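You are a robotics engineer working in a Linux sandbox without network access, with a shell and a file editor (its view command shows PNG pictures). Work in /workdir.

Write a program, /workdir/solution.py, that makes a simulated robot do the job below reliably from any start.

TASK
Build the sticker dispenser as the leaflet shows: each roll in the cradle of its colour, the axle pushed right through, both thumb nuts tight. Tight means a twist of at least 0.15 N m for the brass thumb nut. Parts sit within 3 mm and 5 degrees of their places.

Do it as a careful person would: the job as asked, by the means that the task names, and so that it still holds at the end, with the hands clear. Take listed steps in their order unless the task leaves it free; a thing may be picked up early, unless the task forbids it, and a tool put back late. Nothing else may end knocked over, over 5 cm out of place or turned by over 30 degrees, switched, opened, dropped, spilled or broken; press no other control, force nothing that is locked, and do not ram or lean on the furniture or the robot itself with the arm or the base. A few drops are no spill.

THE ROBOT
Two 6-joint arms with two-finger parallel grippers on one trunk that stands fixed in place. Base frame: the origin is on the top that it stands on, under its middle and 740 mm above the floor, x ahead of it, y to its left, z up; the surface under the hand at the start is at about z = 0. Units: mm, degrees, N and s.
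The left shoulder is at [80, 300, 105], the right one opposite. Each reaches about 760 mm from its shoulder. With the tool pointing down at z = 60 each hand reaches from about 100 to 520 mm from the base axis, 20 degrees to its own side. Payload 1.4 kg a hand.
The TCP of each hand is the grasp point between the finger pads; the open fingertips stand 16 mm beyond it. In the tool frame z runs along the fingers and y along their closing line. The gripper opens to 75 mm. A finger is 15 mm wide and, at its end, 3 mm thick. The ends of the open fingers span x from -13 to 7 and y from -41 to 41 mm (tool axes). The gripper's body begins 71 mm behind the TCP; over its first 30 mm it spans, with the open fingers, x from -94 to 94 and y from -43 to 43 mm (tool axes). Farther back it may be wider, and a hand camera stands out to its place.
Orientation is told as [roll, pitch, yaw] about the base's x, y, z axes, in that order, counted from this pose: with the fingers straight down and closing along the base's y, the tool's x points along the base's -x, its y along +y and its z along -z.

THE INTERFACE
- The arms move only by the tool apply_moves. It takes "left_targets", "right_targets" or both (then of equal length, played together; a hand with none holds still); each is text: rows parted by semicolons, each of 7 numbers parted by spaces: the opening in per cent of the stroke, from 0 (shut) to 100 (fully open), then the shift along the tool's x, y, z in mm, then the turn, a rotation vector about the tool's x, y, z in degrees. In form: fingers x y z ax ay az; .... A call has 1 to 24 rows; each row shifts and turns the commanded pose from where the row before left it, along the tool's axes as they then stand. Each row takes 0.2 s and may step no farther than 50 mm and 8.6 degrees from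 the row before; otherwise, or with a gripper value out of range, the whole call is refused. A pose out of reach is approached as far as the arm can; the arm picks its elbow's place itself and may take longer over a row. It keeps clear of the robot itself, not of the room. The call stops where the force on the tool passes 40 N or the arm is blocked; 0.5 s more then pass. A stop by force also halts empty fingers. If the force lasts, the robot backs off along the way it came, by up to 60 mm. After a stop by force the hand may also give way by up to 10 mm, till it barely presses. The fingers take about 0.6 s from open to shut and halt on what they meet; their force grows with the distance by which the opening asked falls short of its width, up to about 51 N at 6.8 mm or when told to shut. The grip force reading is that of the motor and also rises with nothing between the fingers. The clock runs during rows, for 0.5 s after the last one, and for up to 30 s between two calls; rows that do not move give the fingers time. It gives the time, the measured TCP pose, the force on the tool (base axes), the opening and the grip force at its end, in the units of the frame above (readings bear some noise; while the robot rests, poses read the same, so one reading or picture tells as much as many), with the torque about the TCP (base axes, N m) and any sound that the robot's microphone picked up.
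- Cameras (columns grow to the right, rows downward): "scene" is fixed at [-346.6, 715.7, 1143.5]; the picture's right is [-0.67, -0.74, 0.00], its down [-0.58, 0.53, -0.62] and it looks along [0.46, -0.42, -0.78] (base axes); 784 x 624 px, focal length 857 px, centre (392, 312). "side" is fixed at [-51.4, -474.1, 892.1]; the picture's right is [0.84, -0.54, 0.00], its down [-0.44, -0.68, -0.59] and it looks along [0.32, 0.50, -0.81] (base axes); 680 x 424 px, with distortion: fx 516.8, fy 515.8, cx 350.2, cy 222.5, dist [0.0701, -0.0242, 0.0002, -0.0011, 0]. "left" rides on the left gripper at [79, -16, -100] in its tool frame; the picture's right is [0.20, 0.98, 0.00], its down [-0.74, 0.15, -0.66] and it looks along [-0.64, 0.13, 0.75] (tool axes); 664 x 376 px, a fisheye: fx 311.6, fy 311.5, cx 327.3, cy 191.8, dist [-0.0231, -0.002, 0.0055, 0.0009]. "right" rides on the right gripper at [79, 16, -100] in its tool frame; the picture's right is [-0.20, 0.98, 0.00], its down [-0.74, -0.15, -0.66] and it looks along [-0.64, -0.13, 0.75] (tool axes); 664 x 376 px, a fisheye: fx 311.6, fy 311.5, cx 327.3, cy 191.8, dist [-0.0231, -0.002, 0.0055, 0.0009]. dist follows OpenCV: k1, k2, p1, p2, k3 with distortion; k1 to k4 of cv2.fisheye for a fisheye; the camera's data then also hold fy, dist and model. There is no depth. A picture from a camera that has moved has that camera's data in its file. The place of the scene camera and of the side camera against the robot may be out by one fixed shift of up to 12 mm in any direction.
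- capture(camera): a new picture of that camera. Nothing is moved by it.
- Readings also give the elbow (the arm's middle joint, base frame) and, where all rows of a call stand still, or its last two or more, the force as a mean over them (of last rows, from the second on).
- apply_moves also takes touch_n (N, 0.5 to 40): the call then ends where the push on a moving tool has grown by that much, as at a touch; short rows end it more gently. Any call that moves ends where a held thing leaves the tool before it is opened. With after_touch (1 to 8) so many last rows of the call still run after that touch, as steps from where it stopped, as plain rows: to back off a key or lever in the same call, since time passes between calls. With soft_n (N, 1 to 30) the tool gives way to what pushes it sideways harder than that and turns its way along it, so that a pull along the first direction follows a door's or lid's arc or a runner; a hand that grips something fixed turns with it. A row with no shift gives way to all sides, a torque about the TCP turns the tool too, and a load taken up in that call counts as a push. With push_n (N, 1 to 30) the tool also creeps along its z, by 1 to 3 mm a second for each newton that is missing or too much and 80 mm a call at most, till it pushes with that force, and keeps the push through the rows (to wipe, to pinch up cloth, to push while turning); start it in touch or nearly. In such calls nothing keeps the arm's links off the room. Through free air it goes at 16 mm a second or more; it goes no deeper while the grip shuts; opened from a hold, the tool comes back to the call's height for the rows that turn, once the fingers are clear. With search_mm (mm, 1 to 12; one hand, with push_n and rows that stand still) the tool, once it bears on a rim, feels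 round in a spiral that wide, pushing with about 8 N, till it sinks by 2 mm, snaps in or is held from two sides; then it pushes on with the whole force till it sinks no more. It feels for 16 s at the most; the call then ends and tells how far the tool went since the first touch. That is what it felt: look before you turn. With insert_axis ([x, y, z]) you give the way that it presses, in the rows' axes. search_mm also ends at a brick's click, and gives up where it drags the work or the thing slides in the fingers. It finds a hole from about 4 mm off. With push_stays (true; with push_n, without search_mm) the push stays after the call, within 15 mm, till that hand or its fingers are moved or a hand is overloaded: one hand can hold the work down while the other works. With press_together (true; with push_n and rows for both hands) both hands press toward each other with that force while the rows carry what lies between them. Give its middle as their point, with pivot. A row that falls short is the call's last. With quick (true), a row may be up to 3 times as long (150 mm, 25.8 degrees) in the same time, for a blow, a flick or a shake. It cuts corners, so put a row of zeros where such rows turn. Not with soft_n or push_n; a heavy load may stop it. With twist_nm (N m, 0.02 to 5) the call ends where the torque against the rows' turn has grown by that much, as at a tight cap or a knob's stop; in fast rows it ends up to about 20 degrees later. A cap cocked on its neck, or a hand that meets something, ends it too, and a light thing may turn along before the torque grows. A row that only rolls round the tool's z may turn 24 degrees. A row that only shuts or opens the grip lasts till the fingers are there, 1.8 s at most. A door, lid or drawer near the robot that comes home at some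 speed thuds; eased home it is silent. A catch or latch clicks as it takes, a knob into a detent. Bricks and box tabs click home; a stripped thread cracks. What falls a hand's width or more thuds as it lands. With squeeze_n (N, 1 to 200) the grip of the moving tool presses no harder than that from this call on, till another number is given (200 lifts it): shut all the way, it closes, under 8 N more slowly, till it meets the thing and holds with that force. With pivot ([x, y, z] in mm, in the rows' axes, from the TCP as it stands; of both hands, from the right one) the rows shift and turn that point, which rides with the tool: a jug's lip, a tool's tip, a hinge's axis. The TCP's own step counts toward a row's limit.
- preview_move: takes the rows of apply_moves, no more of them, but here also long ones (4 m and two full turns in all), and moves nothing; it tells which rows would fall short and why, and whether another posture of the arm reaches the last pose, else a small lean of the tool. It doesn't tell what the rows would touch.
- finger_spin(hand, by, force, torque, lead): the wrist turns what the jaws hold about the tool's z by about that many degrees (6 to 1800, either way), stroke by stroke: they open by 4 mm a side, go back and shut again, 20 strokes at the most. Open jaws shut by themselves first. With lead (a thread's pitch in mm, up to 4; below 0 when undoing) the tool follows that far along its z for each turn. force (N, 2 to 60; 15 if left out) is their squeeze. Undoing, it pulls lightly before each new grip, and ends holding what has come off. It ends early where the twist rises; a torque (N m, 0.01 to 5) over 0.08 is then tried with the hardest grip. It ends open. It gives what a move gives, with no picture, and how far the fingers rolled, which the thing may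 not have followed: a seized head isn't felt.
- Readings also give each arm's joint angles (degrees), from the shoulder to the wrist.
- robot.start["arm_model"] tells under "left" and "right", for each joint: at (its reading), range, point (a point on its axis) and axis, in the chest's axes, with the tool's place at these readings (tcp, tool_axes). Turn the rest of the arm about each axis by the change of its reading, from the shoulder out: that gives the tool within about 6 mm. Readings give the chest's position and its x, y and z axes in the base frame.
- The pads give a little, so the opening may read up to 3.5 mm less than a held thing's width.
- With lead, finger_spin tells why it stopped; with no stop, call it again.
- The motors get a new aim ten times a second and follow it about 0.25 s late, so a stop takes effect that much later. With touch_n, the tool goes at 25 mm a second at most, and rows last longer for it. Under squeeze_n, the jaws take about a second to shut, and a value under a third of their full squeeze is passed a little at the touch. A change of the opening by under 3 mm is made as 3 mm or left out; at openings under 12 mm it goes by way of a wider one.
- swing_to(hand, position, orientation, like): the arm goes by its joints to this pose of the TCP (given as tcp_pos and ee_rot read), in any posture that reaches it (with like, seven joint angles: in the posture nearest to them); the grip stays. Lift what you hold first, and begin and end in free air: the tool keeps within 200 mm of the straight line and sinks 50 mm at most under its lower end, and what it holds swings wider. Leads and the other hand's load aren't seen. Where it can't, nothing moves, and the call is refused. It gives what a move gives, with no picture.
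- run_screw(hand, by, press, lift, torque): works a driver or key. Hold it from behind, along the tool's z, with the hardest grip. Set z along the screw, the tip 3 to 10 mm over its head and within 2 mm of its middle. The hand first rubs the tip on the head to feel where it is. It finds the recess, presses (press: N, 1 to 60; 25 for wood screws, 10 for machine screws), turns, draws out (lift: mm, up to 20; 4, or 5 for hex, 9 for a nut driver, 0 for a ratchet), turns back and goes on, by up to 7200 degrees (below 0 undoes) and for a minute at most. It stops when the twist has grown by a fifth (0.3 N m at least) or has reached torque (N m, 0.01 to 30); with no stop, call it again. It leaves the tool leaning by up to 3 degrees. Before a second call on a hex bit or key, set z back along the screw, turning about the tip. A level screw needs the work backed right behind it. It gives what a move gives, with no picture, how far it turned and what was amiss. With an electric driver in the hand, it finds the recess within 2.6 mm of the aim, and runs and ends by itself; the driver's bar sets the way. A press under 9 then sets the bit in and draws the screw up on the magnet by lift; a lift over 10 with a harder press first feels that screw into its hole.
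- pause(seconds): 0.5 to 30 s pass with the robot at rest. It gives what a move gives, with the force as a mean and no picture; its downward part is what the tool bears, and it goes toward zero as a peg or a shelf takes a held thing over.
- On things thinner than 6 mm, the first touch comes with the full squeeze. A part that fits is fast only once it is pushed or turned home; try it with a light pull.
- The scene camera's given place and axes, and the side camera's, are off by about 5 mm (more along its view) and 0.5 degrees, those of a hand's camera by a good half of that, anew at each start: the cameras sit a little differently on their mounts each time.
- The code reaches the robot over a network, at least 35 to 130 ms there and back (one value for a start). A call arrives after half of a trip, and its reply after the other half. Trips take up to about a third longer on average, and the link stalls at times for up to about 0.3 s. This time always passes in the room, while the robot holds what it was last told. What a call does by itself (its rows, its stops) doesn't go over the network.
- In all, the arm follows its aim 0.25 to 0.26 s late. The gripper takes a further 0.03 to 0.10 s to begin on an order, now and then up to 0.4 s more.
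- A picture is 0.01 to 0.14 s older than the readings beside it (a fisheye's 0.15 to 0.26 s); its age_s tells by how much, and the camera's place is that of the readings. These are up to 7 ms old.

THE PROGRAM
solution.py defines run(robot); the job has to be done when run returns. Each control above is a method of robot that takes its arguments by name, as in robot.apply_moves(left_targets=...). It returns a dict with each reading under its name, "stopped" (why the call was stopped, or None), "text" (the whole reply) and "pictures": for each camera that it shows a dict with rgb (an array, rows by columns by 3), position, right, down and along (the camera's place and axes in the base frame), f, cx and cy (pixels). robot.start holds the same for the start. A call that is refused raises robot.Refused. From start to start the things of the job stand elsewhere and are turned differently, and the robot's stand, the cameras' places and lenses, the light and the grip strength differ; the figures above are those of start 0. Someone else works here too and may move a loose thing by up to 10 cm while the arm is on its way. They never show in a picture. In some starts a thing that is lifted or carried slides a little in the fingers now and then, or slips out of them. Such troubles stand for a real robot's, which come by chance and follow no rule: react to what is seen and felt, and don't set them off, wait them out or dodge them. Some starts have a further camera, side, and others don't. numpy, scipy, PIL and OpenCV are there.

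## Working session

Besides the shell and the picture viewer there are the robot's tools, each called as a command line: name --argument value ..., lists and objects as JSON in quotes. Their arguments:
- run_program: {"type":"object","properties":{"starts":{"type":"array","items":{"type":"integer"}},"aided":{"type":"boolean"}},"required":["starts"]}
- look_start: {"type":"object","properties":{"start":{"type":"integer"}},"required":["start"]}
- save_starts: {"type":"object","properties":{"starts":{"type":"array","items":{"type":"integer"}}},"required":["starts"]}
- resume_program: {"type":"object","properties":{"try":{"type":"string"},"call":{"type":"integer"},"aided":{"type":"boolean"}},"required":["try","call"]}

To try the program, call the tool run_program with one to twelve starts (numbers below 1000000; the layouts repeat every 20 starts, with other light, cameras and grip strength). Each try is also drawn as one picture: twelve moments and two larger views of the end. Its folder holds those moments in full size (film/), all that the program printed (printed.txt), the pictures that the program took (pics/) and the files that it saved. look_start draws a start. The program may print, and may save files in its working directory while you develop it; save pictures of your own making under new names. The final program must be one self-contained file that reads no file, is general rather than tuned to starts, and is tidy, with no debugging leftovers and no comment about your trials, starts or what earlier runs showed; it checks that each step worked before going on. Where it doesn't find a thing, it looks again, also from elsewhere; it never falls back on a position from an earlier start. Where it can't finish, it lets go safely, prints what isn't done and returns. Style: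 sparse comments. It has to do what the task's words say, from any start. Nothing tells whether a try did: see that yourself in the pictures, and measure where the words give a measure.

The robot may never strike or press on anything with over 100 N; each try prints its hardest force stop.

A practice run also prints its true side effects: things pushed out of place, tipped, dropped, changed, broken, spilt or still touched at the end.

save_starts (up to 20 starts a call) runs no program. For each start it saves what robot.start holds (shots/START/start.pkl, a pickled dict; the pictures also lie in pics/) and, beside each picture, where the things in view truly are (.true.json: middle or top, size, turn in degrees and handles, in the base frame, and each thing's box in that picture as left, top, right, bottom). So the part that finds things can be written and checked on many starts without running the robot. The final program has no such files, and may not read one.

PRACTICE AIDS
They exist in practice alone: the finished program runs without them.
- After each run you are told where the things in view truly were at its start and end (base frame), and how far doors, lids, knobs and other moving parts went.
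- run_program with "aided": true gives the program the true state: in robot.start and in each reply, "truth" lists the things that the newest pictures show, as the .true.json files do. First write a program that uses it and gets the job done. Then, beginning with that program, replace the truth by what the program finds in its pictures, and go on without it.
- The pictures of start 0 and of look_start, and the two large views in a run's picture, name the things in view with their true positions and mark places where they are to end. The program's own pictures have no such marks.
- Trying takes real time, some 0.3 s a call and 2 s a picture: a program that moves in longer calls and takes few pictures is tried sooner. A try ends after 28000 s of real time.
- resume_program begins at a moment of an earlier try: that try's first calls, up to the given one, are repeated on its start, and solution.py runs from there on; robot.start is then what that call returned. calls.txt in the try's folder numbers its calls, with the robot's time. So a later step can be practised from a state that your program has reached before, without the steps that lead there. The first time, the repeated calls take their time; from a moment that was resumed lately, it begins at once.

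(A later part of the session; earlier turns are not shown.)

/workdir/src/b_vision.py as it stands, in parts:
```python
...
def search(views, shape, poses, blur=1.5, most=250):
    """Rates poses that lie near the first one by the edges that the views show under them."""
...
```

View /tmp/last_views.png

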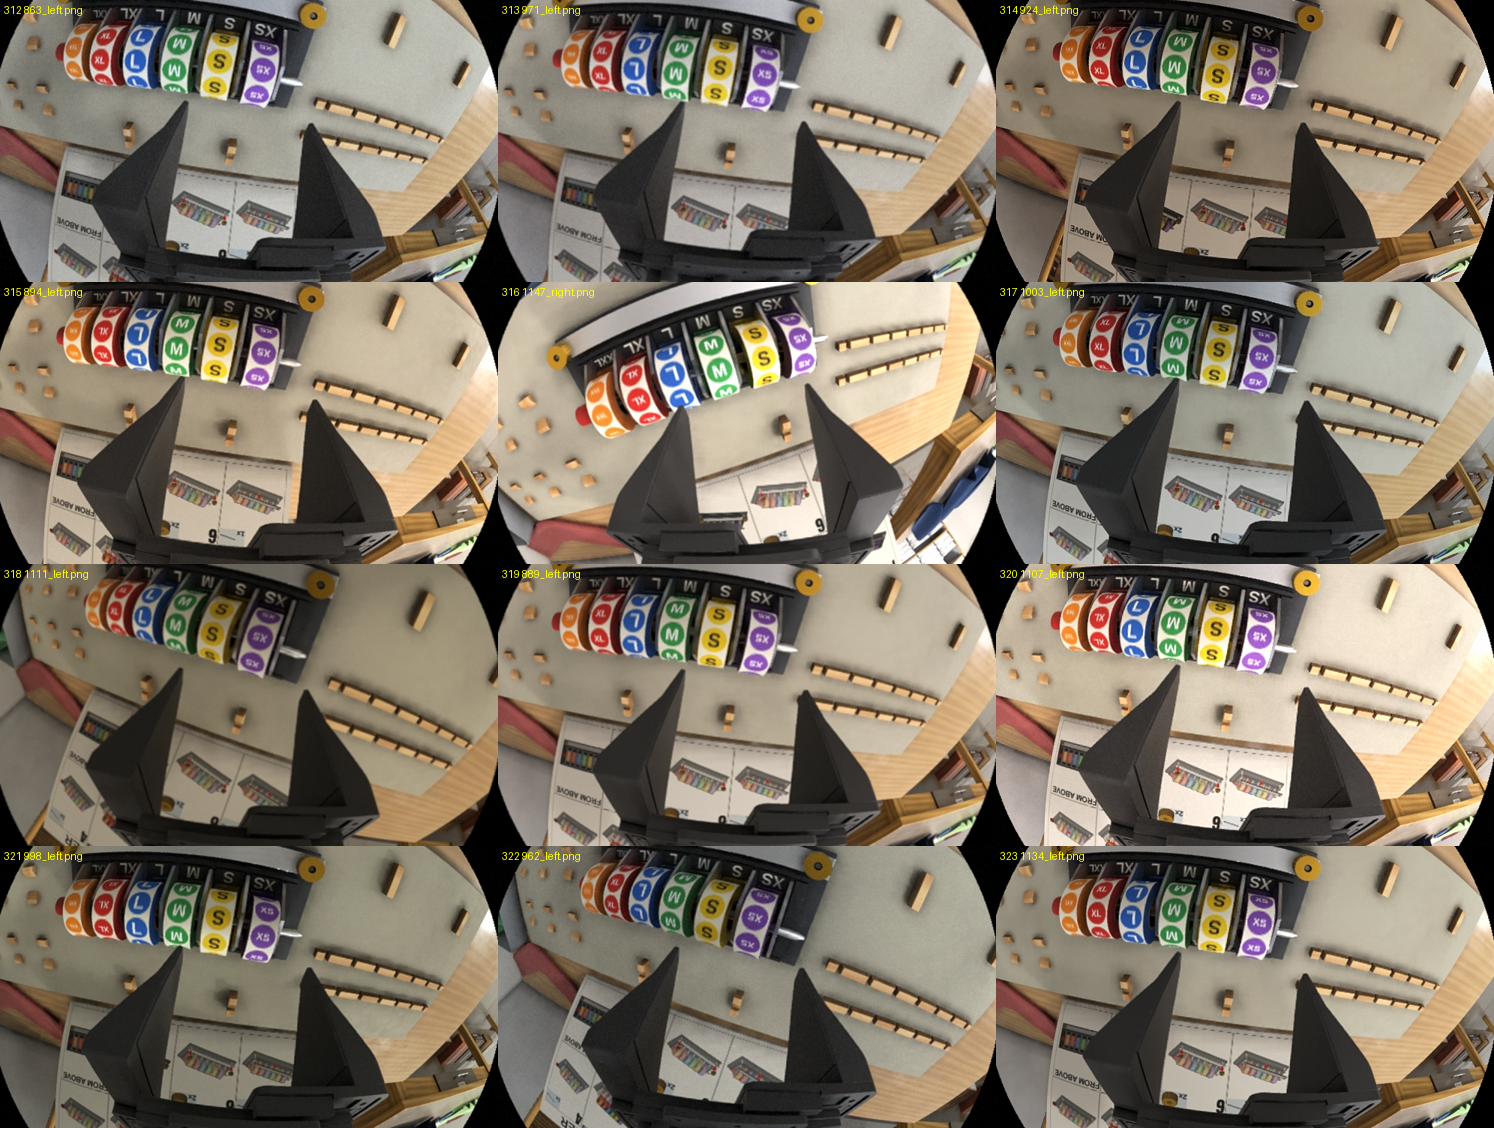

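```bash
cd /workdir; python3 - <<'E'
import glob,os,re
from PIL import Image, ImageDraw
ds=['runs/043_start%d'%s for s in (312,313,315,320,322)]
W,H=498,282
sheet=Image.new('RGB',(W*3,H*5))
for i,d in enumerate(ds):
    ps=sorted([p for p in glob.glob(d+'/pics/*.png') if re.search(r'_(left|right)\.png$',p)],key=lambda p:int(os.path.basename(p).split('_')[0]))
    for j,p in enumerate(ps[-4:-1]):
        im=Image.open(p).convert('RGB').resize((W,H))
        ImageDraw.Draw(im).text((4,4),d[-3:]+' '+os.path.basename(p),fill=(255,255,0))
        sheet.paste(im,(j*W,i*H))
sheet.save('/tmp/last_views2.png')
E
```

```text
(no output)
```

View /tmp/last_views2.png

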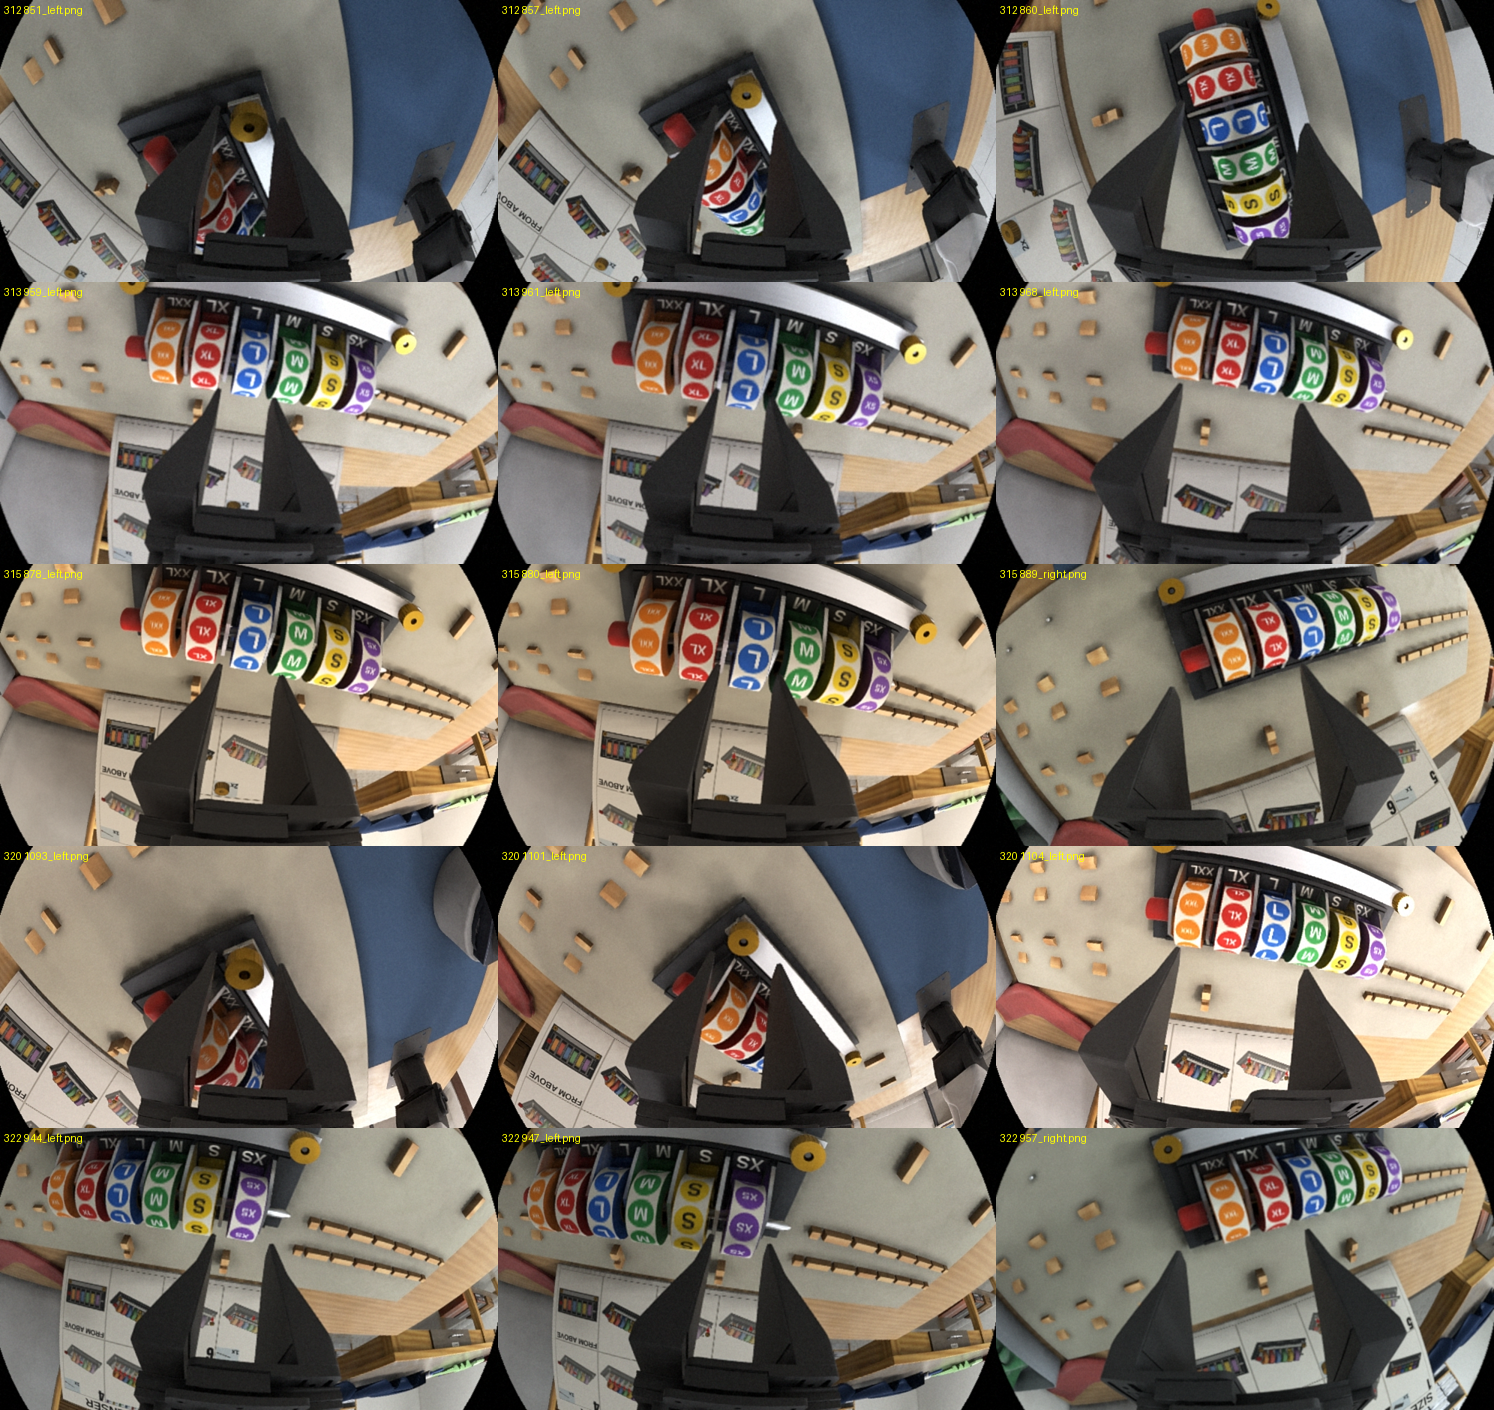

